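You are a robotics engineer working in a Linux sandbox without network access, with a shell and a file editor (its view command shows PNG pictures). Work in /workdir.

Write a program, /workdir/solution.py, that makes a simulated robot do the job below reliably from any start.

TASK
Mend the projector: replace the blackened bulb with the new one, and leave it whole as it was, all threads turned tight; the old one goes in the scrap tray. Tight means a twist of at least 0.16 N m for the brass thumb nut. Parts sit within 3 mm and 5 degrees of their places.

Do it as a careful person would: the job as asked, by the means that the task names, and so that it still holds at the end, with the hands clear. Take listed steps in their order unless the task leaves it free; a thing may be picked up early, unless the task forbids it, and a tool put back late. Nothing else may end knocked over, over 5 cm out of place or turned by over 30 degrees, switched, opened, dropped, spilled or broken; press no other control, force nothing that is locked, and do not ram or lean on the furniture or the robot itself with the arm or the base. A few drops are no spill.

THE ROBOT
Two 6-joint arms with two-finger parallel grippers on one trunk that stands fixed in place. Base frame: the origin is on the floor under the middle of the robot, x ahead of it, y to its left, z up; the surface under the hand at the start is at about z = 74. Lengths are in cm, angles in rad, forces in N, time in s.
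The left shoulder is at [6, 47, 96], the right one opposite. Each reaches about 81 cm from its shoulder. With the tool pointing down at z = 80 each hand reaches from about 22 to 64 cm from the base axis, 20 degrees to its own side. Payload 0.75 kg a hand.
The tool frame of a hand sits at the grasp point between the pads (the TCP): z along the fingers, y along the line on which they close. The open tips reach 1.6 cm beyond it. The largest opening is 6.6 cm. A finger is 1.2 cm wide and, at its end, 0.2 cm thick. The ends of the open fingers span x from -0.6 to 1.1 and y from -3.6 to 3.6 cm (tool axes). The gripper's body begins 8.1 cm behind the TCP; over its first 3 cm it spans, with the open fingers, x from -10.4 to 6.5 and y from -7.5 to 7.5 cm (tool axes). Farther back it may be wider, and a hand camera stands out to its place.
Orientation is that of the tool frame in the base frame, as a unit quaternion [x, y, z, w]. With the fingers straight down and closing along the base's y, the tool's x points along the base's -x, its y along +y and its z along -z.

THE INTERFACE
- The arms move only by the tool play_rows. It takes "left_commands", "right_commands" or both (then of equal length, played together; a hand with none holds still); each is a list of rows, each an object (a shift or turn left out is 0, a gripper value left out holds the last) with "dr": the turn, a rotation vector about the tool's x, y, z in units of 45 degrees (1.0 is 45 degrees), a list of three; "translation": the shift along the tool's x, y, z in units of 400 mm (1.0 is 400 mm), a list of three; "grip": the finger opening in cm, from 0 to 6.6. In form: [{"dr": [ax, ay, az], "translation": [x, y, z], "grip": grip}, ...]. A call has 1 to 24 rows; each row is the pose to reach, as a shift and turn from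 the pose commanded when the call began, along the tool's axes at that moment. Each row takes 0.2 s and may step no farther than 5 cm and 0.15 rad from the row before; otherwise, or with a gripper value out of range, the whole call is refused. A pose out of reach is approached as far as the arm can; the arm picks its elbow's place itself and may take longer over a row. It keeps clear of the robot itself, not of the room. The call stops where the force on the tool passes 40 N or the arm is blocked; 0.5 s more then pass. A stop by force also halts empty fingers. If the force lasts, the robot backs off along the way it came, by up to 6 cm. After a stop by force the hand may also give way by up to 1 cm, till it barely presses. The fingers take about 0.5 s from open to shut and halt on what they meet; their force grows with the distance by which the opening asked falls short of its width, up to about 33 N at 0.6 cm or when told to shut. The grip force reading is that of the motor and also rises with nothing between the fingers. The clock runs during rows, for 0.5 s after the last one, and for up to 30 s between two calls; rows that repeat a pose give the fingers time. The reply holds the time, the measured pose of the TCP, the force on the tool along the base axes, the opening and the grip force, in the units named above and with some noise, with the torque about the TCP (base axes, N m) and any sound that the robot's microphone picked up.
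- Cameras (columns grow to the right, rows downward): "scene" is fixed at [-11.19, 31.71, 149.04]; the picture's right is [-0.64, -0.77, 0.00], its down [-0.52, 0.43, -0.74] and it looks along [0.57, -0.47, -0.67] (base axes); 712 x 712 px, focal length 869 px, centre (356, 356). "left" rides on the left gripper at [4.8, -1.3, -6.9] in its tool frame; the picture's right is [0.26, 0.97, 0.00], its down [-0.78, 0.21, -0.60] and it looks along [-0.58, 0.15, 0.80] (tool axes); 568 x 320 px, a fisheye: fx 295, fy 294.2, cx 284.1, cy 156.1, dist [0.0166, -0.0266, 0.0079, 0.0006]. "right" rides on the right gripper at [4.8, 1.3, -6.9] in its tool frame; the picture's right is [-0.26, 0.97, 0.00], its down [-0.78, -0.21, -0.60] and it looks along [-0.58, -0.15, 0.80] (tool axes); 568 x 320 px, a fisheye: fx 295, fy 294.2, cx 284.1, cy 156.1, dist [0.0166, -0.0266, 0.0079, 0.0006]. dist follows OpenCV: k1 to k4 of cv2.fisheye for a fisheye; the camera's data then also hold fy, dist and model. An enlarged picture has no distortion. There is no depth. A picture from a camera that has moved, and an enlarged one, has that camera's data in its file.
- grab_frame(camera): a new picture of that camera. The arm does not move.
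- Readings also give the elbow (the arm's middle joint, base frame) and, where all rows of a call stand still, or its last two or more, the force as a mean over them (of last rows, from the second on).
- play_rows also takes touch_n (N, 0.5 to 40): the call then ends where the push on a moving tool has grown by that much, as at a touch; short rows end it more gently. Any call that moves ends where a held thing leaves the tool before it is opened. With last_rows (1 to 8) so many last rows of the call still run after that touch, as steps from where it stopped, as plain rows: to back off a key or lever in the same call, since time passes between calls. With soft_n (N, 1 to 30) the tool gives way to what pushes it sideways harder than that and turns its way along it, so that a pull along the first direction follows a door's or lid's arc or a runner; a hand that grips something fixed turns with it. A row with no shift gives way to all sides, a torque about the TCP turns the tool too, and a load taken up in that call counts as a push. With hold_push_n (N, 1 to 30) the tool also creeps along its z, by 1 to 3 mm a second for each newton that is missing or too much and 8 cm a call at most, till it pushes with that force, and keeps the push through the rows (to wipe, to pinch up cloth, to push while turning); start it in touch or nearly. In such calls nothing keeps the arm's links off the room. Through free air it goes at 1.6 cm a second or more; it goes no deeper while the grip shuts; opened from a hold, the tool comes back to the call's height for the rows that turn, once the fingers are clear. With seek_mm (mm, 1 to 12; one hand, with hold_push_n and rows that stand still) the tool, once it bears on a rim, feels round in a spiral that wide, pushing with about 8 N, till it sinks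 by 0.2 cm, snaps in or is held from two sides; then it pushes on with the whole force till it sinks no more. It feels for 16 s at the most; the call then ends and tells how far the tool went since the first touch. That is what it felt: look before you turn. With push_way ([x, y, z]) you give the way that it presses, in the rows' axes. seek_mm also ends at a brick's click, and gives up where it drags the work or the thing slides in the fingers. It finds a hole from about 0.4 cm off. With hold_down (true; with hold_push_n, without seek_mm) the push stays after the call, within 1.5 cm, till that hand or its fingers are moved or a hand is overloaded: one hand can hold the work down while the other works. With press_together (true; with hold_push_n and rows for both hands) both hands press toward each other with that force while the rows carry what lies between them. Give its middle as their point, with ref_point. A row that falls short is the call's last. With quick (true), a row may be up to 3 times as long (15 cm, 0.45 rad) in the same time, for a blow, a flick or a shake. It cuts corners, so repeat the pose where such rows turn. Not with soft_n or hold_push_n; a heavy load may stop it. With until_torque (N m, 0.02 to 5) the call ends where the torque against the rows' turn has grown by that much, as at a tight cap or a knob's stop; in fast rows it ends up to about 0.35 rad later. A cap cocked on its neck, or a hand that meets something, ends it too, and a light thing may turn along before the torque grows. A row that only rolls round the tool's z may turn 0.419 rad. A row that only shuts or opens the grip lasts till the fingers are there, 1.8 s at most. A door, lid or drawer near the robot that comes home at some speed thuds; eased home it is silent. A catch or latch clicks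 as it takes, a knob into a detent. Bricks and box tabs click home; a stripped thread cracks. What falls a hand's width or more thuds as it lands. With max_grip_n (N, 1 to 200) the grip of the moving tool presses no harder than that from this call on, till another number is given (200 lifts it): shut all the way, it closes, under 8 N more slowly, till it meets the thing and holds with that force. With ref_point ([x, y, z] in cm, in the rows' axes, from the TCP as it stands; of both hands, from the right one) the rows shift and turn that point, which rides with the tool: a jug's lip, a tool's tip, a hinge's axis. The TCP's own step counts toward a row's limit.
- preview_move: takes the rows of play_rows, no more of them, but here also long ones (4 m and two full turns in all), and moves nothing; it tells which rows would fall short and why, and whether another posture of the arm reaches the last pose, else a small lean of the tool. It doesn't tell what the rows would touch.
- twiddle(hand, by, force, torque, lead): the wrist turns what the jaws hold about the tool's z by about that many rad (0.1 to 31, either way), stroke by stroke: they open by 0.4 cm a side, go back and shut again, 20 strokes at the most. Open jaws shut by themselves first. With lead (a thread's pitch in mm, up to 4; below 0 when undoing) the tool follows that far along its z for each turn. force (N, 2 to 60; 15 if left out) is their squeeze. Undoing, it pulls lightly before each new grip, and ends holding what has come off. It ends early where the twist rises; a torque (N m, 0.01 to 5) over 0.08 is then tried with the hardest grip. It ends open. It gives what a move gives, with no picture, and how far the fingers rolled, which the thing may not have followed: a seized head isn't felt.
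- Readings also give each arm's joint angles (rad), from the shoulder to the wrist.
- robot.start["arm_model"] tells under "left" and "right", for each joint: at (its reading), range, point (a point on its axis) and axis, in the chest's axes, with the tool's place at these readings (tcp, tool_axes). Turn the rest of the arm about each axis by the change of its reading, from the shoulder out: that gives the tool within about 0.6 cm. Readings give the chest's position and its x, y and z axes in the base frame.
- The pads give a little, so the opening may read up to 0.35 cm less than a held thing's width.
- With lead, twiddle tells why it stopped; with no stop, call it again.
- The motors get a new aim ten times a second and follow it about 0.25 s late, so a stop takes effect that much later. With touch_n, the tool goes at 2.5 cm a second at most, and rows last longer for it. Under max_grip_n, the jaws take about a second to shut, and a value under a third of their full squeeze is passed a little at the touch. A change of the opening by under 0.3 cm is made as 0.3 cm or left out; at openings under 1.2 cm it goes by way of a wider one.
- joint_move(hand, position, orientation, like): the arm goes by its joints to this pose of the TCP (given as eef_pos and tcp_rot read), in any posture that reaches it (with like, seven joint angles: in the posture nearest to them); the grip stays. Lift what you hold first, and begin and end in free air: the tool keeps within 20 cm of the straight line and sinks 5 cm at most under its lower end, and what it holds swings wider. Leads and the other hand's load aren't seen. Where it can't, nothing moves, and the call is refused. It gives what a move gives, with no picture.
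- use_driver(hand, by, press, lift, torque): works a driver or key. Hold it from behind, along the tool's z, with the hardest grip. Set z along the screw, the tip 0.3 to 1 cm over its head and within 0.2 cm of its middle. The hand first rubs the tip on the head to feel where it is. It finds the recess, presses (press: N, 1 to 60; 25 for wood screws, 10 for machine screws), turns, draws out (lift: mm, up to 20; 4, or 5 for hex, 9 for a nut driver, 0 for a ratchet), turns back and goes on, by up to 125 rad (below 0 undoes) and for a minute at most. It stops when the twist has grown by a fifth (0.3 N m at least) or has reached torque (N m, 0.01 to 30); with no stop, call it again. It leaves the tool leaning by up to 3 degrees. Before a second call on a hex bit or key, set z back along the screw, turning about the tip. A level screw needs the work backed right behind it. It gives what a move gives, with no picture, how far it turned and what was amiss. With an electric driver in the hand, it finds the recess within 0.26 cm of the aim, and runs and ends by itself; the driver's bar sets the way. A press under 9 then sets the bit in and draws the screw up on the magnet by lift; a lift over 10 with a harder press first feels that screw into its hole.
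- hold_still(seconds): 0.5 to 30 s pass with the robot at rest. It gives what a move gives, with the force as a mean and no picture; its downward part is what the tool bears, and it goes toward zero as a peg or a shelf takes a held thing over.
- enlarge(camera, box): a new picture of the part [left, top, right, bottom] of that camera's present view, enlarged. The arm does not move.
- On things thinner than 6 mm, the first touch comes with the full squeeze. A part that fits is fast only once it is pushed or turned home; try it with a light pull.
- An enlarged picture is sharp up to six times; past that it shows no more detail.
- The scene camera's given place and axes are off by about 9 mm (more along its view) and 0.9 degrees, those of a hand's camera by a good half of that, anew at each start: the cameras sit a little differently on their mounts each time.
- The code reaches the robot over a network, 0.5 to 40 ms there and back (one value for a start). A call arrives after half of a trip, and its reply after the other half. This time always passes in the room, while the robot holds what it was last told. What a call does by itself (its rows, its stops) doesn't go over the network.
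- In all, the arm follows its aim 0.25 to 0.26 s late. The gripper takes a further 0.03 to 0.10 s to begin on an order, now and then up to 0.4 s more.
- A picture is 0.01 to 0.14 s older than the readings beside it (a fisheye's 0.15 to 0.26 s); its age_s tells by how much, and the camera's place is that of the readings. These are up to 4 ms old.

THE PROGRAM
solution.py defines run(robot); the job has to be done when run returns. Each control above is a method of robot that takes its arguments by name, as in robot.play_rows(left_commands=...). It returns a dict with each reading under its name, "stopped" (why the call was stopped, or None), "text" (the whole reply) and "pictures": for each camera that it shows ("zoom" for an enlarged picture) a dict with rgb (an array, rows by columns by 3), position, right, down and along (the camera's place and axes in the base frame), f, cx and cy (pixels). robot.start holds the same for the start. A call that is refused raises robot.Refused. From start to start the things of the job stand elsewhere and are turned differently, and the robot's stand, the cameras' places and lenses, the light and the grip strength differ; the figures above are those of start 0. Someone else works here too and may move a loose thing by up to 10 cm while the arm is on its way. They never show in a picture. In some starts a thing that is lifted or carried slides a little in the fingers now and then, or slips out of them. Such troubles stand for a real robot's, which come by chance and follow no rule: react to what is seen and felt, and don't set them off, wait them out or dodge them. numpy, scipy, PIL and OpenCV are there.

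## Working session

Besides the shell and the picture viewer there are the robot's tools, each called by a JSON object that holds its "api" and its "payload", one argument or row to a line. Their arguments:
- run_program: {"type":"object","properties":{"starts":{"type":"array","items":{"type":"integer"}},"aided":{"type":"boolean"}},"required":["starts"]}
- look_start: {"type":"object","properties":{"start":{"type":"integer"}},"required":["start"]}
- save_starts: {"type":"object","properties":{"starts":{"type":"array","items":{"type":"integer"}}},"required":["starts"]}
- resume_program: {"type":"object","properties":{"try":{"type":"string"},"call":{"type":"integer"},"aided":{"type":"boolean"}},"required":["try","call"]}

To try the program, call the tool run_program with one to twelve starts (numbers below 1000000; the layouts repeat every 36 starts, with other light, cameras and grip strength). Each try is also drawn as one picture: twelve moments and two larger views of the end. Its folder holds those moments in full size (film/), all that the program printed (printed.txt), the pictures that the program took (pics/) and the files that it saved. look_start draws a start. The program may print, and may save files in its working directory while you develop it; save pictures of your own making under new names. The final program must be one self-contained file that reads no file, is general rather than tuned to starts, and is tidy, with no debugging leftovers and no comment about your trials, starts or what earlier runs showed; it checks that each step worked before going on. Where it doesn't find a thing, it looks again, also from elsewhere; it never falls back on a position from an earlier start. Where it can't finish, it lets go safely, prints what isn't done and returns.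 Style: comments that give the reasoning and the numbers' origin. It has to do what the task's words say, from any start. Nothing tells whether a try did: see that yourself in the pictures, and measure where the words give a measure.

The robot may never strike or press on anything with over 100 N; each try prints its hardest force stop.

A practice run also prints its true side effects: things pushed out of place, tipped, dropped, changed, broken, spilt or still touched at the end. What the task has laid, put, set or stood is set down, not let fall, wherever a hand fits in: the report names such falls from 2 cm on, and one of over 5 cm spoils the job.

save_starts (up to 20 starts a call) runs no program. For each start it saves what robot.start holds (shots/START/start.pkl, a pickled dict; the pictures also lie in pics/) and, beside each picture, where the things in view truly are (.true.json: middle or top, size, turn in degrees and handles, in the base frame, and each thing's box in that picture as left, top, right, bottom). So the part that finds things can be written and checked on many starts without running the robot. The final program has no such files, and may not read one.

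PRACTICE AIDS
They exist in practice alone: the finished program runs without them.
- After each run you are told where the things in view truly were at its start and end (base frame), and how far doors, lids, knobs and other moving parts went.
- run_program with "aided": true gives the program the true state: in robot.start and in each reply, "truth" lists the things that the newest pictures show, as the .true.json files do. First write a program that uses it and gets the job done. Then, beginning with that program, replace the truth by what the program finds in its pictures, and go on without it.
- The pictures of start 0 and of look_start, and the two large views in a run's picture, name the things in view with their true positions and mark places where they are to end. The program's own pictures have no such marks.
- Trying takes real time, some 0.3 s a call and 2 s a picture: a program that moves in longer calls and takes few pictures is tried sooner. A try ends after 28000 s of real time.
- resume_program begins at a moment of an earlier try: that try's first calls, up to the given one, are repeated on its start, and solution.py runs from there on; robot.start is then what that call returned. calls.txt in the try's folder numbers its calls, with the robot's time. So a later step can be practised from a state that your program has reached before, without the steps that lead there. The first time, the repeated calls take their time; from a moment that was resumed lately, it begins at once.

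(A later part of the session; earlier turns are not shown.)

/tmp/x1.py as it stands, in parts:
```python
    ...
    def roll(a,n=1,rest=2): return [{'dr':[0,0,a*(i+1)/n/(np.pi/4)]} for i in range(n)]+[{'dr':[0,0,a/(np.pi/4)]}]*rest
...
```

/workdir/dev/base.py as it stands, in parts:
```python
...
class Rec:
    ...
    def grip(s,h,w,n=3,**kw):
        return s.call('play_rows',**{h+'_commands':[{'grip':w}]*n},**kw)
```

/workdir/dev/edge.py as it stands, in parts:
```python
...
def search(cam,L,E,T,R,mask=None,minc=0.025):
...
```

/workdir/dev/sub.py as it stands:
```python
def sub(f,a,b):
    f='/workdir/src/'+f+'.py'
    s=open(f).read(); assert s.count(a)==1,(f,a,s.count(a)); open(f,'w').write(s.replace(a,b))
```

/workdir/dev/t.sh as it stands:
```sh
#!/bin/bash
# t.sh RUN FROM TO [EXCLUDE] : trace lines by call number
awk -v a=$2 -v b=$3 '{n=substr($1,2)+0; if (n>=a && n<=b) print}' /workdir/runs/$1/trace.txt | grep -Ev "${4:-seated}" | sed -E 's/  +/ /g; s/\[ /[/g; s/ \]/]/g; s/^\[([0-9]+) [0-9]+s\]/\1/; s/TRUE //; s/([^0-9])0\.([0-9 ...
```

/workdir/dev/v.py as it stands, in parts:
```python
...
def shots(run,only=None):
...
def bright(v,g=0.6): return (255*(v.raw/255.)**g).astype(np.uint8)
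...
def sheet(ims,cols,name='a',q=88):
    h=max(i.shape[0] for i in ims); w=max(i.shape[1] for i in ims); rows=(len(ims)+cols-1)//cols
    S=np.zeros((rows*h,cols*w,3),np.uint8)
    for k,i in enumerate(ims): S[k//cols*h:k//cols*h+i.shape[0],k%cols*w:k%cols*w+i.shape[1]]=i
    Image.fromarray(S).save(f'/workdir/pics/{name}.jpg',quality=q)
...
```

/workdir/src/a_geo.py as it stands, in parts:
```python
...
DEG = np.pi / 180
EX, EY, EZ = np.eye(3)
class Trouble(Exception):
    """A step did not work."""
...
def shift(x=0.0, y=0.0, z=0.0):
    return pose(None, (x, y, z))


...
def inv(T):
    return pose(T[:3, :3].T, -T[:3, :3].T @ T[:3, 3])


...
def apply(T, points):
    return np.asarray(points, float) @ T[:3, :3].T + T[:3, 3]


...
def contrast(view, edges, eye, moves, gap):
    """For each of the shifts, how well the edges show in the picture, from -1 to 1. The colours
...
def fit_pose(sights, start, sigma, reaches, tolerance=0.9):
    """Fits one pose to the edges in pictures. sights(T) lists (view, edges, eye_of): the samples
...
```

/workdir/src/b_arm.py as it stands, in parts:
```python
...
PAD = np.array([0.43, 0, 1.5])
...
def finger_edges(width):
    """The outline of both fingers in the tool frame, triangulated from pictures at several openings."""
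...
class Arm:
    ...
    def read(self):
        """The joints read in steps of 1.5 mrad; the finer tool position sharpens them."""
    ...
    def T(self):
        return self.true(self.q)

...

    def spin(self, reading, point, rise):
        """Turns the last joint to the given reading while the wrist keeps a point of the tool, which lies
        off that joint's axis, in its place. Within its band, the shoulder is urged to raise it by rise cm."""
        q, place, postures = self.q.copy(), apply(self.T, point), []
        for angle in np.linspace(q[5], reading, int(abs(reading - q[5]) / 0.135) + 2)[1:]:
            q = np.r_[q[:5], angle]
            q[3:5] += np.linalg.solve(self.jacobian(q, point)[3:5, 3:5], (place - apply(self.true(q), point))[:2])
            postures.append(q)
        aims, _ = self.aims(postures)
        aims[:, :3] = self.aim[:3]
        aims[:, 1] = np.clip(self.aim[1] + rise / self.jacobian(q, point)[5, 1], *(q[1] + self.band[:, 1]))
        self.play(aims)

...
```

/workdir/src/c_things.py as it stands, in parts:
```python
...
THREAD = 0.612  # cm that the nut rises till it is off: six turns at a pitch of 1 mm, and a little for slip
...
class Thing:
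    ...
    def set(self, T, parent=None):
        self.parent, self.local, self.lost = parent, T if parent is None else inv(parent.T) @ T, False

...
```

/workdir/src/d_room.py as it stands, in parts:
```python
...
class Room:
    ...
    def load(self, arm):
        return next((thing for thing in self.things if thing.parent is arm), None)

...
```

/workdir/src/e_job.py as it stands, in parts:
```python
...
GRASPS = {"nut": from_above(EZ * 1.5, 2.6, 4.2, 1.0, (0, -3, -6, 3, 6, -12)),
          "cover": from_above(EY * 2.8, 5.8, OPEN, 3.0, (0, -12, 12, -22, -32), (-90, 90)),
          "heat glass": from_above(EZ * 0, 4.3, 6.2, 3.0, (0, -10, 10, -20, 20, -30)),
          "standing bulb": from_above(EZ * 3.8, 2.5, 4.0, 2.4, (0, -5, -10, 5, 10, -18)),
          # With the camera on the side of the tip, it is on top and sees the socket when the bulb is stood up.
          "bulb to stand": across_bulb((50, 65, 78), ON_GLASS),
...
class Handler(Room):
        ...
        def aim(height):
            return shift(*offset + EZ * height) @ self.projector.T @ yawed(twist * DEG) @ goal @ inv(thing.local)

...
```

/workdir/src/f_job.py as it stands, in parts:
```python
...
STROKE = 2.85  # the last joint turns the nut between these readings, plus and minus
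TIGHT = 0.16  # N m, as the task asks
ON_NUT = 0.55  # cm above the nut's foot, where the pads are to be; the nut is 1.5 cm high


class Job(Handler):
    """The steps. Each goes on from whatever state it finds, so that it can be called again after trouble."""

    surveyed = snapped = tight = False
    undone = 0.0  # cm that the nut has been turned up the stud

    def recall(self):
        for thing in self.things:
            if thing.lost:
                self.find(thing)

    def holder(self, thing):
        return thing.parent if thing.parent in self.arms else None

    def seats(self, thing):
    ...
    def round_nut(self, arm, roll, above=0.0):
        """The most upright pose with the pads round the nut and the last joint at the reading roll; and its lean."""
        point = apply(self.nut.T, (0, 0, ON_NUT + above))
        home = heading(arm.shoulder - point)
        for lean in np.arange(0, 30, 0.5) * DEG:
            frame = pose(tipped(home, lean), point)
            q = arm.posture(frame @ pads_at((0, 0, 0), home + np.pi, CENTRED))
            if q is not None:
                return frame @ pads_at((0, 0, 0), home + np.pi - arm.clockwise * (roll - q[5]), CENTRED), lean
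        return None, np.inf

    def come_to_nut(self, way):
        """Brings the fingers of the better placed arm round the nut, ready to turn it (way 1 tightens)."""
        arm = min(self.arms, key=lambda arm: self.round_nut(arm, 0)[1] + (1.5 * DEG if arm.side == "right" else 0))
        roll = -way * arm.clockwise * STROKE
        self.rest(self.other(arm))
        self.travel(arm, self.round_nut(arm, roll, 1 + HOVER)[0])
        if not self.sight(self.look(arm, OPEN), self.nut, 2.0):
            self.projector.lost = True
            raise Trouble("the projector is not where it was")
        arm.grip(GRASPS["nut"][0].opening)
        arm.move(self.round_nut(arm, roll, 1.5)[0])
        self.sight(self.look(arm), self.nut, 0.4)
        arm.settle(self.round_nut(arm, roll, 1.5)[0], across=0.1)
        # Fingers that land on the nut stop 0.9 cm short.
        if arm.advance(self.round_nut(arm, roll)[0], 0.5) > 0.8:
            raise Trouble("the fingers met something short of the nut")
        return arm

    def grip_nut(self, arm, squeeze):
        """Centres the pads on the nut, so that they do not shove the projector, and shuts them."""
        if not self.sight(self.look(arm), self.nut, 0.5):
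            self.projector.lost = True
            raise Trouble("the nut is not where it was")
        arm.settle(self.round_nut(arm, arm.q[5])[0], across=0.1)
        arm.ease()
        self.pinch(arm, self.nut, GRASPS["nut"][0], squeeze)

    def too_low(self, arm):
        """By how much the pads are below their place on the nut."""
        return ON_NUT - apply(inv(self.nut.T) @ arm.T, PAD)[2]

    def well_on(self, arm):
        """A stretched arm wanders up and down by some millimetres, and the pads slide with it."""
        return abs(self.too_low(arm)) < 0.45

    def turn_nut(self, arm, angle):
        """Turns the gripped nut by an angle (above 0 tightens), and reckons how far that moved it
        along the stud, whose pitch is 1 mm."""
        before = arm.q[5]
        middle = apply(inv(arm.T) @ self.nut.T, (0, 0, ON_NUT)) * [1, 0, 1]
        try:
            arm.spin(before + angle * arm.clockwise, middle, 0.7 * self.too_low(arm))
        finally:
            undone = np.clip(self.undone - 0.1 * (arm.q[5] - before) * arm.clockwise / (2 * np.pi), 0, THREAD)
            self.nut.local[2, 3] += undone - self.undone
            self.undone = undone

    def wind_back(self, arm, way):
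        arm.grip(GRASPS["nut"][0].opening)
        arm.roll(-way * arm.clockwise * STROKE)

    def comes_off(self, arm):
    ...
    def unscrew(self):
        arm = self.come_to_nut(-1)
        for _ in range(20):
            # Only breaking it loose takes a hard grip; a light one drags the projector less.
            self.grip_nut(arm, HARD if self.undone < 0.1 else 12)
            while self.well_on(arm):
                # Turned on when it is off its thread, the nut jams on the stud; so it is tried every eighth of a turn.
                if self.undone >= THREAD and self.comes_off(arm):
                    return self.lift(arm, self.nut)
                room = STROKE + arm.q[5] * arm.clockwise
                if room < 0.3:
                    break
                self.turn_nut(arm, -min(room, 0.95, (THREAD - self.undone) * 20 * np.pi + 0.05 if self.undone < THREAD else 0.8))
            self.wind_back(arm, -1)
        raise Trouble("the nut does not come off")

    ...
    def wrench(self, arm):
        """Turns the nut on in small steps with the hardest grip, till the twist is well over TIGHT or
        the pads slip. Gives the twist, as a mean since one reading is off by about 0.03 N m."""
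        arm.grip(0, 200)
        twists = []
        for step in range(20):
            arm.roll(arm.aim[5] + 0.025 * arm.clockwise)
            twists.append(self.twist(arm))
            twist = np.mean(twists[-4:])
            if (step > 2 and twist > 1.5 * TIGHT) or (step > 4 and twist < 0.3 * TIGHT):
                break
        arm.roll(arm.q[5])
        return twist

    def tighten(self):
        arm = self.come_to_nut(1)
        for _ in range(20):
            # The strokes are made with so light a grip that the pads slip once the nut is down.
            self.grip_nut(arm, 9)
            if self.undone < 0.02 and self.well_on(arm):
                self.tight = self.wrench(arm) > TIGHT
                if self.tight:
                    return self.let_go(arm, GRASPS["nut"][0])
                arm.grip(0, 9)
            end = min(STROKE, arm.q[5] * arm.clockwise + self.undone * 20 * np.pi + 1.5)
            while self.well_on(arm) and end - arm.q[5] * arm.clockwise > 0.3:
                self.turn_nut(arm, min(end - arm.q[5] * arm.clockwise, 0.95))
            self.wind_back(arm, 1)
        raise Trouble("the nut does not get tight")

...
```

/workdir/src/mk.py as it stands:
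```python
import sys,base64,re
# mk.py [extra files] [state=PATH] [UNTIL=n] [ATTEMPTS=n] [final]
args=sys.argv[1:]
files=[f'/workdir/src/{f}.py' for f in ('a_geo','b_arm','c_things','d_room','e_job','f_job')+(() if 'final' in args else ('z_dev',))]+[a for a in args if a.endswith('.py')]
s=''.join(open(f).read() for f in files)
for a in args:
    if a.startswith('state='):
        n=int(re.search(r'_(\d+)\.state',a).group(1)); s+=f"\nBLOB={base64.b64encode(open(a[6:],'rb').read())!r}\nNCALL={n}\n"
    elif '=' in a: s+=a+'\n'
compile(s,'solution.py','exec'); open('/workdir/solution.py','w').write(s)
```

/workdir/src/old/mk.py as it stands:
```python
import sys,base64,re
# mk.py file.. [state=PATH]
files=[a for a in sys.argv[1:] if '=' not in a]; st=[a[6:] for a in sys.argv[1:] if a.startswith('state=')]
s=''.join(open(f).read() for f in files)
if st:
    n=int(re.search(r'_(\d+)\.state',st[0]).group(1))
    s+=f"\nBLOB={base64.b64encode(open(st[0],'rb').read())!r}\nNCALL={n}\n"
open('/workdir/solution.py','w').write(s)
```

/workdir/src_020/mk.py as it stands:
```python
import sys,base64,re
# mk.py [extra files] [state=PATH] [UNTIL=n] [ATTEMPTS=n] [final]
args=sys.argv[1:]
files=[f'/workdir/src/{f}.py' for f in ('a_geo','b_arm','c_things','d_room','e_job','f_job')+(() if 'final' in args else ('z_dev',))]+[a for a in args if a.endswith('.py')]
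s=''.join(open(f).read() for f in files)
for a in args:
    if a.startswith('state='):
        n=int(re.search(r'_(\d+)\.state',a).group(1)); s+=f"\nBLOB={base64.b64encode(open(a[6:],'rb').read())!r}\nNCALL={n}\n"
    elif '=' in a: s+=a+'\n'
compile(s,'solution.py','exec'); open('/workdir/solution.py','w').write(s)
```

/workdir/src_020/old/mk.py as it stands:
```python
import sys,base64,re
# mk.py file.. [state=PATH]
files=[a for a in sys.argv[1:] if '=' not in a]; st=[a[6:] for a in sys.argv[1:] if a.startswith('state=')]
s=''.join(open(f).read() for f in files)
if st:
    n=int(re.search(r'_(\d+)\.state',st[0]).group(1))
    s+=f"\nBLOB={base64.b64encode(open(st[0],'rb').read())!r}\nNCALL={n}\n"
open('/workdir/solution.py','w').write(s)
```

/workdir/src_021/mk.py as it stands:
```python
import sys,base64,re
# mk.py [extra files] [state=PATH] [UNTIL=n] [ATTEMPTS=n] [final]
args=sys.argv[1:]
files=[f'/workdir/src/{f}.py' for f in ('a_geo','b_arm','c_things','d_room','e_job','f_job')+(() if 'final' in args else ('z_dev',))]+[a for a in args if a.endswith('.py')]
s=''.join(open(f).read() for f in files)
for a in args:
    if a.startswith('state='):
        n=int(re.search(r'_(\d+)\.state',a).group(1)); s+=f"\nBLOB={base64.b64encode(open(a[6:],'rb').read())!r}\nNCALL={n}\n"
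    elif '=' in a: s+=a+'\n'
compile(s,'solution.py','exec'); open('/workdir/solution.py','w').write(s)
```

```bash
cd /workdir && python3 - <<'E'
import re,glob,numpy as np
for f in sorted(glob.glob('runs/022_*/trace.txt')):
    P=[];D=[];cur=None;W=[]
    for l in open(f):
        m=re.search(r'(pinch nut|spun).*pad (?:in thing )?\[([^\]]*)\]',l)
        if m:
            z=float(m[2].split()[2])
            if m[1]!='spun': cur=[z]; P.append(z); D.append(cur)
            else: cur.append(z)
        m=re.search(r'wrench ([-\d.]+)',l)
        if m: W.append(m[1])
    d3=[c[i+3]-c[i] for c in D for i in range(len(c)-3)]
    print(f[14:-10],'pinches',len(P),'z',np.round(np.percentile(P,[0,50,100]),2),'drift/3',np.round([min(d3),max(d3)],2),W)
E
grep -n -B3 -A1 TROUBLE runs/022_start82/trace.txt | sed -E 's/  +/ /g; s/\[ /[/g; s/ \]/]/g; s/([^0-9])0\.([0-9])/\1.\2/g; s/^[0-9]+[-:]//; s/ d \[[^]]*\] \[[^]]*\]//' | cut -c1-150 | tail -12
```

```text
107 pinches 16 z [0.42 0.52 0.66] drift/3 [-0.05  0.04] ['0.251']
76 pinches 20 z [0.42 0.62 1.1 ] drift/3 [-0.39  0.26] ['0.198']
77 pinches 16 z [0.42 0.57 0.74] drift/3 [-0.12  0.2 ] ['0.273']
80 pinches 18 z [0.13 0.71 1.22] drift/3 [-0.36  0.15] ['0.248']
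82 pinches 29 z [-0.08  0.43  1.26] drift/3 [-0.14  0.34] ['0.042', '0.254']
84 pinches 18 z [-0.06  0.52  0.78] drift/3 [-0.13  0.26] ['0.240']
85 pinches 16 z [0.25 0.56 0.97] drift/3 [-0.36  0.29] ['0.245']
86 pinches 23 z [0.3  0.6  1.14] drift/3 [-0.57  0.39] ['0.005', '0.026', '0.242']
90 pinches 22 z [0.02 0.66 1.42] drift/3 [-0.39  0.56] ['-0.006', '0.250']
91 pinches 20 z [-0.01  0.54  1.15] drift/3 [-0.53  0.41] ['-0.003', '0.254']
97 pinches 17 z [0.13 0.54 0.79] drift/3 [-0.07  0.34] ['0.044', '0.253']
98 pinches 16 z [0.26 0.5  0.9 ] drift/3 [-0.37  0.32] ['0.179']
--
[294 545s] seated nut [-.01 -.04 .52] TRUE [-3.1 -.1 90.5] y-175 t0 err [-.03 -.11 0.]
[299 553s] pinch nut 2.51 pad in thing [.17 -.05 .78]
[304 562s] STOP play_rows stopped in row 9 (left hand): the held thing left the tool; the commanded pose is now the measured one
[304 562s] TROUBLE stopped in row 9 (left hand): the held thing left the tool
[308 567s] ===== 2 unscrew the nut
--
[741 1288s] match projector OK 114 118 .96 TRUE [-1.8 9.6 82.6] y-100 t0 err [.08 -.21 .03]
[742 1288s] load nut OK 33 35 .93 w 2.51 TRUE [-3.5 -.1 92.] y52 t16 err [.05 -0. -.09]
[742 1288s] match projector OK 117 119 .98 TRUE [-1.8 9.6 82.6] y-100 t0 err [.09 -.22 .03]
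[749 1300s] TROUBLE the left arm cannot reach [-3.6 -.1 93.]
[753 1305s] ===== 3 set the nut aside
```

```bash
cd /workdir && grep -h " wrench" runs/022_start{98,76,107,80}/trace.txt runs/021_start{40,63,55}/trace.txt | sed -E 's/, / /g; s/TRUE.*//' | cut -c1-170; W=150 dev/t.sh 022_start76 205 260 "match|search" | head -30
```

```text
[767 1357s]  wrench 0.179 [170 190 220 290 240 300 230 220 220 160 140 170 240 140 130 130 180 220 220 260 -50] grip 30.8 
[1198 2046s]  wrench 0.198 [150 170 240 150 160 270 140 160 120 200 210 130 100 150 210 180 220 200 270 260 -30] grip 31.4 
[753 1363s]  wrench 0.251 [0 0 10 -30 40 -10 190 190 230 240 240 280 300 200 190 200 280 280 320 290 -40] grip 30.3 
[836 1483s]  wrench 0.248 [70 50 30 -10 30 10 20 0 0 0 30 10 210 170 200 260 270 300 330 -20] grip 32.5 
[727 1318s]  wrench 0.136 [140 170 170 210 210 260 260 270 240 240 210 220 220 160 130 110 100 130 190 240 0] grip 31.0 
[784 1407s]  wrench 0.150 [140 120 190 180 200 150 240 290 280 240 160 300 260 280 270 260 250 210 150 150 0] grip 32.7 
[814 1449s]  wrench 0.258 [70 0 10 160 140 130 120 180 190 220 240 270 250 280 230 220 300 270 300 320 0] grip 31.5 
[649 1208s]  wrench 0.214 [260 290 270 210 220 160 220 190 230 220 250 250 210 190 230 240 210 290 250 260 10] grip 31.4 
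[697 1276s]  wrench 0.209 [150 260 260 260 250 180 170 160 240 190 130 240 140 170 160 260 270 220 250 270 10] grip 30.9 
205 pinch cover 5.75 pad in thing [-.06 2.8 -3.28]
206 STOP play_rows stopped in row 18 (left hand): the held thing left the tool; the commanded pose is now the measured one
206 TROUBLE stopped in row 18 (left hand): the held thing left the tool
209 ===== 4 set the cover aside
209 plan cover 3.2 .1s ('left', 'lean 13', array([0. , 2.8, -3.]))
210 travel left [-.31 4.16 93.16] q [.81 .65 1.06 .17 1.29 -.85] err [.18 -.17 .03] .1s
212 seated cover [0. -.01 -0.] [-.4 2.8 84.3] y-91 t0 err [.05 .04 .06]
214 seated cover [0. -.01 -0.] [-.4 2.8 84.3] y-91 t0 err [.04 .06 -.01]
226 advance left [-.35 2.81 87.75] short .06 F [4.7 -5.4 -1.6] err [.02 -.16 .1]
227 pinch cover 5.75 pad in thing [.03 2.65 -2.89]
229 load cover OK 156 165 .99 w 5.75 [-.4 2.8 95.9] y-91 t1 err [.01 .05 -.01]
230 travel left [2.82 32.82 85.95] q [.25 .43 1.68 .22 1.18 -2.22] err [-.01 -.23 -.03] .5s
231 load cover OK 160 167 .99 w 5.75 [3.1 32.8 82.4] y-135 t0 err [-.04 -.02 .01]
238 advance left [2.76 32.77 82.6] short .79 F [2. .6 8.7] err [.05 .01 .79]
241 ===== 5 set the heat glass aside
241 plan heat glass 3.2 .7s ('left', 'lean 11', array([-0., 0., -3.]))
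243 travel left [-.63 5.3 92.55] q [.84 .59 1.16 .06 1.24 -.43] err [-0. .16 -.04] .1s
244 seated heat glass [0. -0. -.01] [-.4 4.4 84.3] y-91 t0 err [.06 .02 -.14]
247 seated heat glass [.01 -.01 -.01] [-.4 4.4 84.3] y-91 t0 err [.05 .07 -.07]
258 advance left [-.31 4.34 87.09] short -.14 F [-1. 1.6 2.6] err [-.01 .09 -.16]
259 pinch heat glass 4.23 pad in thing [-.05 -.02 -3.27]
```

```bash
cd /workdir && cat > /tmp/e2.py <<'E'
exec(open('dev/sub.py').read())
sub('b_arm','''    def spin(self, reading, point, rise):
        """Turns the last joint to the given reading while the wrist keeps a point of the tool, which lies
        off that joint's axis, in its place. Within its band, the shoulder is urged to raise it by rise cm."""
        q, place, postures = self.q.copy(), apply(self.T, point), []
''','''    def spin(self, reading, point, place):
        """Turns the last joint to the given reading while a point of the tool, which lies off that joint's axis,
        is kept at a place near by: sideways by the wrist, in height by urging the shoulder within its band."""
        q, rise, postures = self.q.copy(), 0.7 * (place - apply(self.T, point))[2], []
''')
sub('f_job','''    def too_low(self, arm):
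        """By how much the pads are below their place on the nut."""
        return ON_NUT - apply(inv(self.nut.T) @ arm.T, PAD)[2]

    def well_on(self, arm):
        """A stretched arm wanders up and down by some millimetres, and the pads slide with it."""
        return abs(self.too_low(arm)) < 0.45
''','''    def well_on(self, arm):
        """A stretched arm wanders up and down by some millimetres, and the pads slide with it."""
        return abs(apply(inv(self.nut.T) @ arm.T, PAD)[2] - ON_NUT[2]) < 0.45
''')
sub('f_job','''ON_NUT = 0.55  # cm above the nut's foot, where the pads are to be; the nut is 1.5 cm high
''','''ON_NUT = np.array([0, 0, 0.55])  # where the pads are to be, from the foot of the nut, which is 1.5 cm high
''')
sub('f_job','''apply(self.nut.T, (0, 0, ON_NUT + above))''','''apply(self.nut.T, ON_NUT + EZ * above)''')
sub('f_job','''        before = arm.q[5]
        middle = apply(inv(arm.T) @ self.nut.T, (0, 0, ON_NUT)) * [1, 0, 1]
        try:
            arm.spin(before + angle * arm.clockwise, middle, 0.7 * self.too_low(arm))
        finally:
            undone = np.clip(self.undone - 0.1 * (arm.q[5] - before) * arm.clockwise / (2 * np.pi), 0, THREAD)
            self.nut.local[2, 3] += undone - self.undone
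            self.undone = undone
''','''        before, place = arm.q[5], apply(self.nut.T, ON_NUT)
        middle = apply(inv(arm.T), place) * [1, 0, 1]
        # Each jerk of the arm drags the light projector a little, so the hand draws it toward where it stood.
        draw = np.r_[np.clip(self.stood - place[:2], -0.3, 0.3), 0]
        try:
            arm.spin(before + angle * arm.clockwise, middle, place + draw)
        finally:
            undone = np.clip(self.undone - 0.1 * (arm.q[5] - before) * arm.clockwise / (2 * np.pi), 0, THREAD)
            self.nut.local[2, 3] += undone - self.undone
            self.undone = undone
        self.projector.set(shift(*(apply(arm.T, middle) - place)[:2]) @ self.projector.T)
''')
sub('f_job','''        arm.roll(-way * arm.clockwise * STROKE)
''','''        arm.spin(-way * arm.clockwise * STROKE, PAD, apply(self.nut.T, ON_NUT))
''')
sub('f_job','''    undone = 0.0  # cm that the nut has been turned up the stud
''','''    undone = 0.0  # cm that the nut has been turned up the stud
    stood = np.zeros(2)  # where the stud is to stay
''')
sub('f_job','''            raise Trouble("the projector is not where it was")
        arm.grip(GRASPS["nut"][0].opening)
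''','''            raise Trouble("the projector is not where it was")
        # So far off, it was someone else who moved the projector.
        if np.linalg.norm(self.nut.T[:2, 3] - self.stood) > 4:
            self.stood = self.nut.T[:2, 3]
        arm.grip(GRASPS["nut"][0].opening)
''')
sub('f_job','''self.nut, 0.5):''','''self.nut, 0.8):''')
sub('f_job','''-min(room, 0.95, (THREAD''','''-min(room, STROKE / 2, (THREAD''')
sub('f_job','''arm.clockwise, 0.95))''','''arm.clockwise, STROKE / 2))''')
sub('f_job','''        """Turns the nut on in small steps with the hardest grip, till the twist is well over TIGHT or
        the pads slip. Gives the twist, as a mean since one reading is off by about 0.03 N m."""
        arm.grip(0, 200)
        twists = []
        for step in range(20):
            arm.roll(arm.aim[5] + 0.025 * arm.clockwise)
            twists.append(self.twist(arm))
            twist = np.mean(twists[-4:])
            if (step > 2 and twist > 1.5 * TIGHT) or (step > 4 and twist < 0.3 * TIGHT):
                break
        arm.roll(arm.q[5])
        return twist
''','''        """Turns the nut on in small steps with the hardest grip, till the twist is well over TIGHT or the pads
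        have slipped for a while. Gives the highest twist, as a mean of four readings, each off by about 0.03 N m."""
        arm.grip(0, 200)
        twists, highest = [], 0.0
        for step in range(20):
            arm.roll(arm.aim[5] + 0.025 * arm.clockwise)
            twists.append(self.twist(arm))
            highest = max(highest, sum(twists[-4:]) / 4)
            if highest > 1.5 * TIGHT or (step > 4 and highest < 0.3 * TIGHT):
                break
        arm.roll(arm.q[5])
        return highest
''')
sub('f_job','''self.wrench(arm) > TIGHT
''','''self.wrench(arm) > TIGHT + 0.03
''')
E
python3 /tmp/e2.py; W=170 dev/t.sh 022_start97 0 50 "match|search" | head -24;  W=170 dev/t.sh 022_start107 20 45 "match|search|camera" | head -24
```

```text
0 ===== 0 calibrate the arms on the projector
6 mount left False [4.78 -1.31 -6.92]
11 mount left False [4.78 -1.31 -6.92]
16 mount left True [5.12 -1.31 -6.97]
17 camera 1.6s None
19 camera 1.7s None
21 camera 1.7s None
21 TROUBLE the projector is nowhere to be seen
23 ===== 0 calibrate the arms on the projector
26 camera 1.6s (213, 226, array([-3.36, -6.43, .07]), array([-2.9 , 1.27, -.92]))
27 travel left [-2.66 5.41 102.2] q [.72 .51 .95 -.05 1.69 .01] err [-.08 -.15 .17] .1s
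28 camera .3s (236, 254, array([-.18, .05, .24]), array([.32, .12, .5]))
29 travel left [-2.11 2.09 99.2] q [.76 .64 .85 -.06 1.67 1.18] err [.02 -.09 .04] .1s
30 camera .3s (232, 246, array([.07, -.42, -0.]), array([1.24, -.11, .61]))
31 travel left [-3.65 -1.7 97.56] q [.98 .68 .89 -.49 1.59 2.45] err [.05 -.03 .01] .1s
32 camera .3s (234, 253, array([.22, -.19, -.06]), array([.98, .79, -.18]))
34 travel left [3.28 8.25 97.38] q [.44 .7 .85 .37 1.7 -1.36] err [-.04 -.03 .05] .1s
35 camera .3s (195, 227, array([-.26, .09, .15]), array([.96, -.78, .3]))
36 travel left [1.39 3.37 97.2] q [.69 .71 .81 -.05 1.63 -2.19] err [0. .13 -.52] .1s
37 camera .3s None
39 travel left [-3.68 .88 96.13] q [.98 .69 .97 -.55 1.64 .28] err [-.13 .14 -.62] .1s
40 camera .3s (182, 194, array([.01, -.15, .09]), array([-.06, .27, .12]))
40 calibrated left True [-.01 -1.07 .18 2.27 .14 -1.32 .37 .18 -.04] [-46.65 -10.01 -.01] resid [.48, .28, .13, .07, .11, .11]
41 travel left [-19.42 38.66 105.81] q [-.08 -.5 2.04 -.03 1.58 -.05] err [-.22 -.11 .14] .1s
21 travel left [-2.71 5.36 102.2] q [.73 .23 1.4 -.1 1.51 -.05] err [-.12 .04 .07] .1s
23 travel left [-2.1 2.06 99.2] q [.77 .34 1.34 -.1 1.46 1.13] err [.07 -.01 .02] .1s
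25 travel left [-2.92 -2.33 97.47] q [1.01 .5 1.2 -.51 1.56 2.42] err [.08 -.03 -.01] .1s
29 travel left [3.23 8.28 97.38] q [.41 .43 1.34 .32 1.51 -1.55] err [.01 -.1 -.31] .1s
31 travel left [1.39 3.38 97.2] q [.69 .4 1.32 -.09 1.42 -2.25] err [-.07 .15 -.11] .1s
32 calibrated left True [-.28 -1.11 .13 5.03 .86 2.77 1.07 -.18 .08] [-41.09 -14.77 .15] resid [.4, .22, .21, .11, .06, .18]
34 travel left [-14.31 34.27 105.91] q [-.07 -.49 2.04 -.07 1.58 -.12] err [-.15 -.11 .18] .1s
36 travel right [-4.58 -5.45 98.66] q [1.09 .71 .82 -.01 1.08 .02] err [-.53 .33 -.05] .1s
40 mount right False [4.79 1.21 -6.92]
41 travel right [-1.34 -3.85 96.72] q [1.04 .78 .8 .03 .93 -1.19] err [-.07 .24 .23] .1s
45 mount right False [4.79 1.21 -6.92]
```

```bash
cd /workdir && for f in runs/02[012]_*/trace.txt; do echo -n "$(echo $f | sed -E 's/.*start([0-9]+).*/\1/'):$(grep -c 'mount left False' $f)/$(grep -c 'mount right False' $f)/$(grep -c 'camera.*None' $f) "; done; echo; W=170 dev/t.sh 022_start107 0 20 "match|search" | head;  W=170 dev/t.sh 022_start107 45 90 "match|search|travel" | head -20; python3 src/mk.py UNTIL=1
```

```text
37:0/0/1 38:0/0/1 40:0/0/0 41:1/1/0 42:0/0/0 43:0/1/0 44:0/0/1 45:0/1/0 46:0/0/0 47:0/0/0 54:0/2/0 61:0/3/1 40:0/0/0 41:1/0/0 43:0/1/0 44:0/0/1 48:0/3/0 49:0/0/0 54:0/2/1 55:0/0/0 62:0/0/0 63:0/0/0 71:0/0/0 74:0/0/1 107:2/2/2 76:1/0/1 77:0/0/0 80:0/0/1 82:0/0/0 84:0/1/0 85:1/0/1 86:0/1/1 90:0/2/0 91:0/2/0 97:2/0/4 98:0/0/1 
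0 ===== 0 calibrate the arms on the projector
7 mount left False [4.76 -1.3 -6.93]
12 mount left False [4.76 -1.3 -6.93]
17 mount left True [5.09 -1.39 -7.33]
18 camera 1.6s None
20 camera 1.7s (206, 209, array([-6.64, -11.5 , .67]), array([-4.08, 5.45, 4.01]))
45 mount right False [4.79 1.21 -6.92]
51 mount right True [4.81 1.62 -6.8]
52 camera .8s (182, 201, array([-1.25, -.2 , .62]), array([1.62, 1.54, 1.73]))
53 TROUBLE the right arm fell short of [-3.2 -.7 95.7]
55 ===== 0 calibrate the arms on the projector
60 camera 1.6s None
62 camera 1.7s (219, 229, array([2.27, 1.1 , -.53]), array([-.46, .63, .45]))
64 camera .3s (232, 251, array([-.06, .13, .3]), array([-.12, -.45, .55]))
66 camera .3s (222, 247, array([.05, -.39, -.06]), array([1.06, .01, .68]))
68 camera .3s (230, 263, array([.06, -.12, -.09]), array([.33, .58, -.31]))
72 camera .3s (198, 228, array([-.14, -.15, .26]), array([1.35, -.27, .16]))
74 camera .3s (220, 235, array([-.03, .29, -.06]), array([-.91, .17, .57]))
74 calibrated left True [-.13 -.03 -.05 5.08 1.04 2.65 -.18 -.13 -.05] [-40.5 -15.08 .12] resid [.34, .26, .16, .1, .25, .22]
79 camera .8s (205, 215, array([-1.26, -.11, -.1]), array([.37, -.84, .73]))
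81 camera .3s (181, 234, array([-.09, -.31, -.07]), array([.34, -.13, -.34]))
84 camera .2s (170, 193, array([-.13, .11, .09]), array([-.25, -.83, .57]))
87 camera .2s (177, 191, array([.08, -.1 , .06]), array([.11, .44, .44]))
89 camera .3s (200, 217, array([-.06, -.18, -.12]), array([.34, -.26, .09]))
```

{"api": "run_program", "payload": {
  "starts": [97,107,106,102],
  "aided": true
}}

```text
start 97: the program ran to its end; ended at 88 s after 40 calls; force stops 0; side effects: none; picture: runs/027_start97/film.png
truly, at the start (base frame, cm): louvred cover middle [46.7, 12.9, 84.3], turned -90.0 degrees; new bulb middle [46.0, 4.5, 76.2], turned -96.0 degrees; brass thumb nut middle [46.7, 10.1, 89.9], turned -90.0 degrees; scrap tray top [46.7, -7.8, 75.4], turned -90.0 degrees; scrap tray middle [46.7, -7.8, 76.1], turned -90.0 degrees; projector middle [46.7, 19.9, 82.6], turned -90.0 degrees; short lap board middle [46.7, 18.5, 75.4], turned -90.0 degrees
truly, at the end (base frame, cm): louvred cover middle [46.7, 12.9, 84.3], turned -90.0 degrees; new bulb middle [46.0, 4.5, 76.2], turned -96.0 degrees; brass thumb nut middle [46.7, 10.1, 89.9], turned -90.0 degrees; scrap tray top [46.7, -7.8, 75.4], turned -90.0 degrees; projector middle [46.7, 19.9, 82.6], turned -90.0 degrees; short lap board middle [46.7, 18.5, 75.4], turned -90.0 degrees; scrap tray middle [46.7, -7.8, 76.1], turned -90.0 degrees; projector leaflet middle [75.2, 7.5, 87.3], turned -70.0 degrees
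stopped early

start 107: the program ran to its end; ended at 197 s after 92 calls; force stops 0; side effects: none; picture: runs/027_start107/film.png
truly, at the start (base frame, cm): louvred cover middle [41.7, 17.9, 84.3], turned -90.0 degrees; new bulb middle [45.8, 5.0, 76.2], turned -174.0 degrees; brass thumb nut middle [41.7, 15.1, 89.9], turned -90.0 degrees; scrap tray top [41.7, -2.8, 75.4], turned -90.0 degrees; scrap tray middle [41.7, -2.8, 76.1], turned -90.0 degrees; projector middle [41.7, 24.9, 82.6], turned -90.0 degrees; short lap board middle [41.7, 23.5, 75.4], turned -90.0 degrees
truly, at the end (base frame, cm): louvred cover middle [41.7, 17.9, 84.3], turned -90.0 degrees; new bulb middle [45.8, 5.0, 76.2], turned -174.0 degrees; brass thumb nut middle [41.7, 15.1, 89.9], turned -90.0 degrees; scrap tray top [41.7, -2.8, 75.4], turned -90.0 degrees; scrap tray middle [41.7, -2.8, 76.1], turned -90.0 degrees; projector middle [41.7, 24.9, 82.6], turned -90.0 degrees; short lap board middle [41.7, 23.5, 75.4], turned -90.0 degrees; projector leaflet middle [69.7, 14.5, 87.3], turned -107.0 degrees
Could not calibrate the arms on the projector: the right arm fell short of [-3.2 -0.7 95.7]
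stopped early

start 106: the program ran to its end; ended at 108 s after 52 calls; force stops 0; side effects: none; picture: runs/027_start106/film.png
truly, at the start (base frame, cm): louvred cover middle [46.7, 17.9, 84.3], turned -90.0 degrees; new bulb middle [51.6, 8.4, 76.2], turned 44.0 degrees; brass thumb nut middle [46.7, 15.1, 89.9], turned -90.0 degrees; scrap tray top [50.5, -0.9, 75.4], turned -62.0 degrees; scrap tray middle [50.5, -0.9, 76.1], turned -62.0 degrees; projector middle [46.7, 24.9, 82.6], turned -90.0 degrees; short lap board middle [46.7, 23.5, 75.4], turned -90.0 degrees
truly, at the end (base frame, cm): louvred cover middle [46.7, 17.9, 84.3], turned -90.0 degrees; new bulb middle [51.6, 8.4, 76.2], turned 44.0 degrees; brass thumb nut middle [46.7, 15.1, 89.9], turned -90.0 degrees; scrap tray top [50.5, -0.9, 75.4], turned -62.0 degrees; projector middle [46.7, 24.9, 82.6], turned -90.0 degrees; scrap tray middle [50.5, -0.9, 76.1], turned -62.0 degrees; short lap board middle [46.7, 23.5, 75.4], turned -90.0 degrees; projector leaflet middle [77.5, 22.7, 87.3], turned -79.0 degrees
stopped early

start 102: the program ran to its end; ended at 95 s after 42 calls; force stops 0; side effects: none; picture: runs/027_start102/film.png
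truly, at the start (base frame, cm): louvred cover middle [41.7, 17.9, 84.3], turned -90.0 degrees; new bulb middle [34.1, 6.8, 76.2], turned 102.0 degrees; brass thumb nut middle [41.7, 15.1, 89.9], turned -90.0 degrees; scrap tray top [50.0, 1.5, 75.4], turned 117.0 degrees; projector middle [41.7, 24.9, 82.6], turned -90.0 degrees; scrap tray middle [50.0, 1.5, 76.1], turned 117.0 degrees; short lap board middle [41.7, 23.5, 75.4], turned -90.0 degrees; projector leaflet middle [67.2, 34.0, 87.3], turned -100.0 degrees
truly, at the end (base frame, cm): louvred cover middle [41.7, 17.9, 84.3], turned -90.0 degrees; new bulb middle [34.1, 6.7, 76.2], turned 103.0 degrees; brass thumb nut middle [41.7, 15.1, 89.9], turned -90.0 degrees; scrap tray top [50.0, 1.5, 75.4], turned 117.0 degrees; projector middle [41.7, 24.9, 82.6], turned -90.0 degrees; scrap tray middle [50.0, 1.5, 76.1], turned 117.0 degrees; short lap board middle [41.7, 23.5, 75.4], turned -90.0 degrees; projector leaflet middle [67.2, 34.0, 87.3], turned -100.0 degrees
stopped early
```

```bash
cd /workdir && cat > dev/mm.py <<'E'
exec(open('/workdir/dev/v.py').read())
run=sys.argv[1]; V=shots(run); ks=sorted(V); ims=[]
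L=pickle.load(open(f'/workdir/runs/{run}/log.pkl','rb'))
for a,b in zip(ks,ks[1:]):
    va,vb=V[a],V[b]
    if va.cam==vb.cam and abs(va.est[va.cam]['width']-3.5)<.2:
        final=L[-1][2]['est'][va.cam]['mount']
        im=bright(va).copy(); draw(im,va,finger_edges(3.5)[:,:3],T=final,r=.6); ims.append(im)
sheet(ims[:6],2)
E
python3 dev/mm.py 027_start107; grep -E "mount" runs/027_*/trace.txt | cut -c10-100
```

```text
start102/trace.txt:[6 12s] mount left True [ 5.34 -0.89 -7.27]
start102/trace.txt:[29 64s] mount right True [ 4.65  0.78 -5.9 ]
start106/trace.txt:[6 12s] mount left True [ 5.18 -1.48 -7.27]
start106/trace.txt:[28 58s] mount right False [ 4.79  1.25 -6.94]
start106/trace.txt:[33 65s] mount right False [ 4.79  1.25 -6.94]
start106/trace.txt:[39 78s] mount right True [ 5.31  1.49 -7.41]
start107/trace.txt:[7 13s] mount left False [ 4.76 -1.3  -6.93]
start107/trace.txt:[12 18s] mount left False [ 4.76 -1.3  -6.93]
start107/trace.txt:[17 24s] mount left True [ 5.09 -1.4  -7.33]
start107/trace.txt:[42 79s] mount right False [ 4.79  1.21 -6.92]
start107/trace.txt:[47 86s] mount right False [ 4.79  1.21 -6.92]
start107/trace.txt:[53 100s] mount right True [ 4.81  1.62 -6.8 ]
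start97/trace.txt:[6 12s] mount left True [ 5.12 -1.32 -6.96]
start97/trace.txt:[26 53s] mount right True [ 5.18  1.73 -6.97]
```

View /workdir/pics/a.jpg

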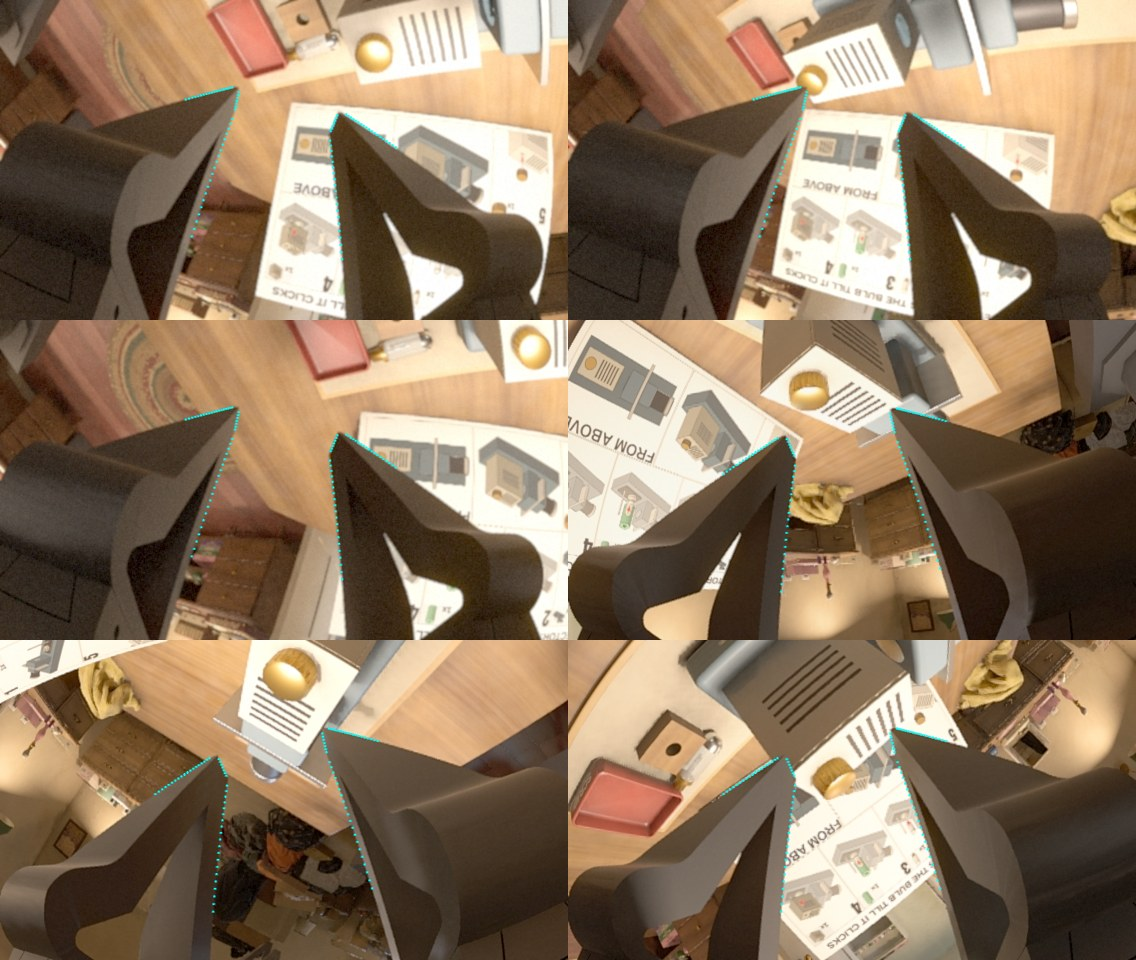

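```bash
cd /workdir && sed -n '/^def contrast/,/^def line/p' src/a_geo.py | head -150
```

```text
def contrast(view, edges, eye, moves, gap):
    """For each of the shifts, how well the edges show in the picture, from -1 to 1. The colours
    are compared gap cm to either side, so a match holds within about that distance."""
    if len(edges) == 0:
        return np.zeros(len(moves))
    across = unit(np.cross(edges[:, 3:6], eye[:3, 3] - edges[:, :3]))
    across *= np.sign((across * edges[:, 6:9]).sum(1, keepdims=True)) * gap
    # Seen at a slant, a level gap looks narrower.
    across *= np.clip(np.abs((unit(across) * unit(edges[:, 6:9])).sum(1, keepdims=True)), 0.6, 1)
    high, low = (view.project(edges[:, :3] + s * across + moves[:, None], eye) for s in (1, -1))
    change = np.log(view.colour(high) / view.colour(low))
    rise = np.where(edges[:, 9:].any(1), (change * edges[:, 9:]).sum(2), 0.6 * np.abs(change).mean(2) - 0.03)
    return (np.tanh(rise / 0.15) * (view.shows(high) & view.shows(low))).mean(1)


def find_edges(view, edges, eye, reach):
    """Looks across each sample, up to reach pixels either way, for the picture's edge.
    Gives the edge points, the search directions, which were found and which were in view."""
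    P = edges[:, :3]
    u = view.project(P, eye)
    t = unit(view.project(P + 0.02 * edges[:, 3:6], eye) - u)
    n = np.stack([-t[:, 1], t[:, 0]], 1)
    n *= np.where(((view.project(P + 0.02 * edges[:, 6:9], eye) - u) * n).sum(1, keepdims=True) < 0, -1, 1)
    k = np.arange(-reach - 1, reach + 1.01, 0.5)
    across = u[:, None] + k[None, :, None] * n[:, None]
    values = sum(view.colour(across + s * t[:, None], cv2.INTER_CUBIC) for s in (-1.2, 0, 1.2)) / 3
    slope, k = (values[:, 2:] - values[:, :-2]) / values.mean(1, keepdims=True), k[1:-1]
    tint = edges[:, None, 9:]
    # An edge of another tint counts half: light and background can hide the right one.
    S = np.maximum((slope * tint).sum(2), np.where(tint.any(2), 0.5, 1) * np.sqrt((slope ** 2).mean(2)))
    peak = (S[:, 1:-1] >= S[:, 2:]) & (S[:, 1:-1] > S[:, :-2])
    score = np.where(peak, np.minimum(S[:, 1:-1], 0.25) * np.exp(-0.6 * (k[1:-1] / reach) ** 2), 0)
    i, j = np.arange(len(P)), score.argmax(1) + 1
    a, b, c = S[i, j - 1], S[i, j], S[i, j + 1]
    offset = k[j] + 0.25 * (a - c) / np.minimum(a - 2 * b + c, -1e-9)
    shown = view.shows(u)
    # The cameras' grain gives slopes of up to about 0.02 a pixel.
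    return u + offset[:, None] * n, n, shown & (score.max(1) > 0) & (b > 0.025), shown


class Fit:
    """A fitted pose T, the count of samples that lie on an edge and that were in view, and
    what the pictures alone say about a nudge of T: a mean and its covariance."""

    def __init__(self, T, good=0, shown=0, mean=np.zeros(6), cov=np.eye(6) * 1e3):
        self.T, self.good, self.shown, self.mean, self.cov = T, good, shown, mean, cov
        self.share = good / max(shown, 1)


def fit_pose(sights, start, sigma, reaches, tolerance=0.9):
    """Fits one pose to the edges in pictures. sights(T) lists (view, edges, eye_of): the samples
    to use near T, and a function that gives the camera's pose in their frame. The prior is start
    with the spread sigma of a nudge; each round looks as far for edges as the next of the reaches."""
    prior = np.diag(np.asarray(sigma, float) ** -2)
    T = start
    for reach in reaches:
        found, shown = [], 0
        for view, edges, eye_of in sights(T):
            if len(edges):
                m, n, ok, seen = find_edges(view, edges, eye_of(T), reach)
                found.append((view, edges[ok, :3], m[ok], n[ok], eye_of))
                shown += int(seen.sum())
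        if sum(len(f[1]) for f in found) < 8:
            return Fit(start, 0, shown)

        def misses(X):
            return np.concatenate([((v.project(P, eye_of(X)) - m) * n).sum(1) for v, P, m, n, eye_of in found])

        for step in range(5):
            r = misses(T)
            J = np.stack([misses(nudge(T, e * 1e-4)) - r for e in np.eye(6)], 1) / 1e-4
            spread = max(0.5 * tolerance, reach * 0.45 * 0.75 ** step)
            w = 1 / (1 + (r / spread) ** 2) ** 2 / max(spread, tolerance) ** 2
            H, g = (J * w[:, None]).T @ J, (J * w[:, None]).T @ r
            x = -np.linalg.solve(H + prior, g + prior @ between(start, T))
            T = nudge(T, x)
    cov = np.linalg.inv(H + np.diag([4.0] * 3 + [0.01] * 3))
    return Fit(T, int((np.abs(misses(T)) < tolerance).sum()), shown, -cov @ (g + H @ x), cov)
```

```bash
cd /workdir && cat > dev/mm2.py <<'E'
exec(open('/workdir/dev/v.py').read())
for run in sys.argv[1:]:
  V=shots(run); ks=sorted(V)
  L=pickle.load(open(f'/workdir/runs/{run}/log.pkl','rb'))
  for a,b in zip(ks,ks[1:]):
    va,vb=V[a],V[b]
    if va.cam==vb.cam and abs(va.est[va.cam]['width']-3.5)<.2:
        final=L[-1][2]['est'][va.cam]['mount']; mount=va.est[va.cam]['mount']
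        pictures=[(v,finger_edges(v.est[v.cam]['width'])) for v in (va,vb)]
        for v in (va,vb): v.mask[:]=False
        g = np.arange(-1.2, 1.21, 0.08)
        moves = np.array(list(itertools.product(g, g, np.arange(-1.2, 1.21, 0.3)))) @ mount[:3, :3].T
        score = sum(contrast(view, edges[::2], mount, -moves, 0.09) for view, edges in pictures)
        sigma = np.array([0.6 * DEG] * 3 + [0.8] * 3)
        f=lambda T:fit_pose(lambda _: [(view, edges, lambda X: X) for view, edges in pictures],T, sigma, (6, 4, 2.5, 2), 0.7)
        fit=f(shift(*moves[score.argmax()]) @ mount); fit2=f(final)
        print(run[9:],va.cam,[v.est[v.cam]['width'] for v in (va,vb)],'coarse',moves[score.argmax()]+mount[:3,3]-final[:3,3],f'{score.max():.2f}','fit',fit.T[:3,3]-final[:3,3],f'{fit.share:.2f} from final {fit2.share:.2f}')
E
OMP_NUM_THREADS=1 python3 dev/mm2.py 027_start107 027_start106 027_start97 027_start102
```

```text
107 left [3.5, 6.6] coarse [-0.35  0.29  0.71] 1.75 fit [-0.27  0.33  0.78] 0.53 from final 0.96
107 left [3.5, 6.6] coarse [-0.35  0.29  0.71] 1.77 fit [-0.28  0.32  0.78] 0.52 from final 0.96
107 left [3.5, 6.6] coarse [-0.04  0.12 -0.15] 1.79 fit [-0.01  0.02 -0.02] 0.95 from final 0.95
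107 right [3.5, 6.6] coarse [-0.21 -0.3   0.51] 1.60 fit [-0.06 -0.28  0.36] 0.51 from final 0.96
107 right [3.5, 6.6] coarse [-0.2  -0.29  0.9 ] 1.19 fit [-0.17 -0.34  0.77] 0.50 from final 0.98
107 right [3.5, 6.6] coarse [ 0.09 -0.05  0.03] 1.59 fit [0.01 0.   0.01] 0.95 from final 0.95
106 left [3.51, 6.59] coarse [ 0.    0.   -0.11] 1.79 fit [-0.   -0.01 -0.  ] 1.00 from final 1.00
106 right [3.51, 6.59] coarse [-0.09 -0.23  0.77] 1.72 fit [-0.06 -0.28  0.5 ] 0.48 from final 0.98
106 right [3.51, 6.59] coarse [-0.14 -0.24  1.11] 1.30 fit [-0.19 -0.34  0.86] 0.44 from final 0.91
106 right [3.51, 6.59] coarse [ 0.03 -0.03  0.15] 1.69 fit [ 0.03 -0.01  0.01] 0.94 from final 0.96
97 left [3.51, 6.59] coarse [-0.05  0.02 -0.12] 1.75 fit [-0.03  0.01 -0.02] 0.98 from final 0.98
97 right [3.51, 6.59] coarse [-0.24 -0.12  0.38] 1.71 fit [-0.08 -0.01  0.09] 0.59 from final 0.97
102 left [3.5, 6.6] coarse [-0.03 -0.06 -0.12] 1.86 fit [-0. -0. -0.] 0.98 from final 0.98
102 right [3.5, 6.6] coarse [-0.1  -0.05  0.18] 1.58 fit [ 0.01 -0.01  0.01] 0.99 from final 0.99
```

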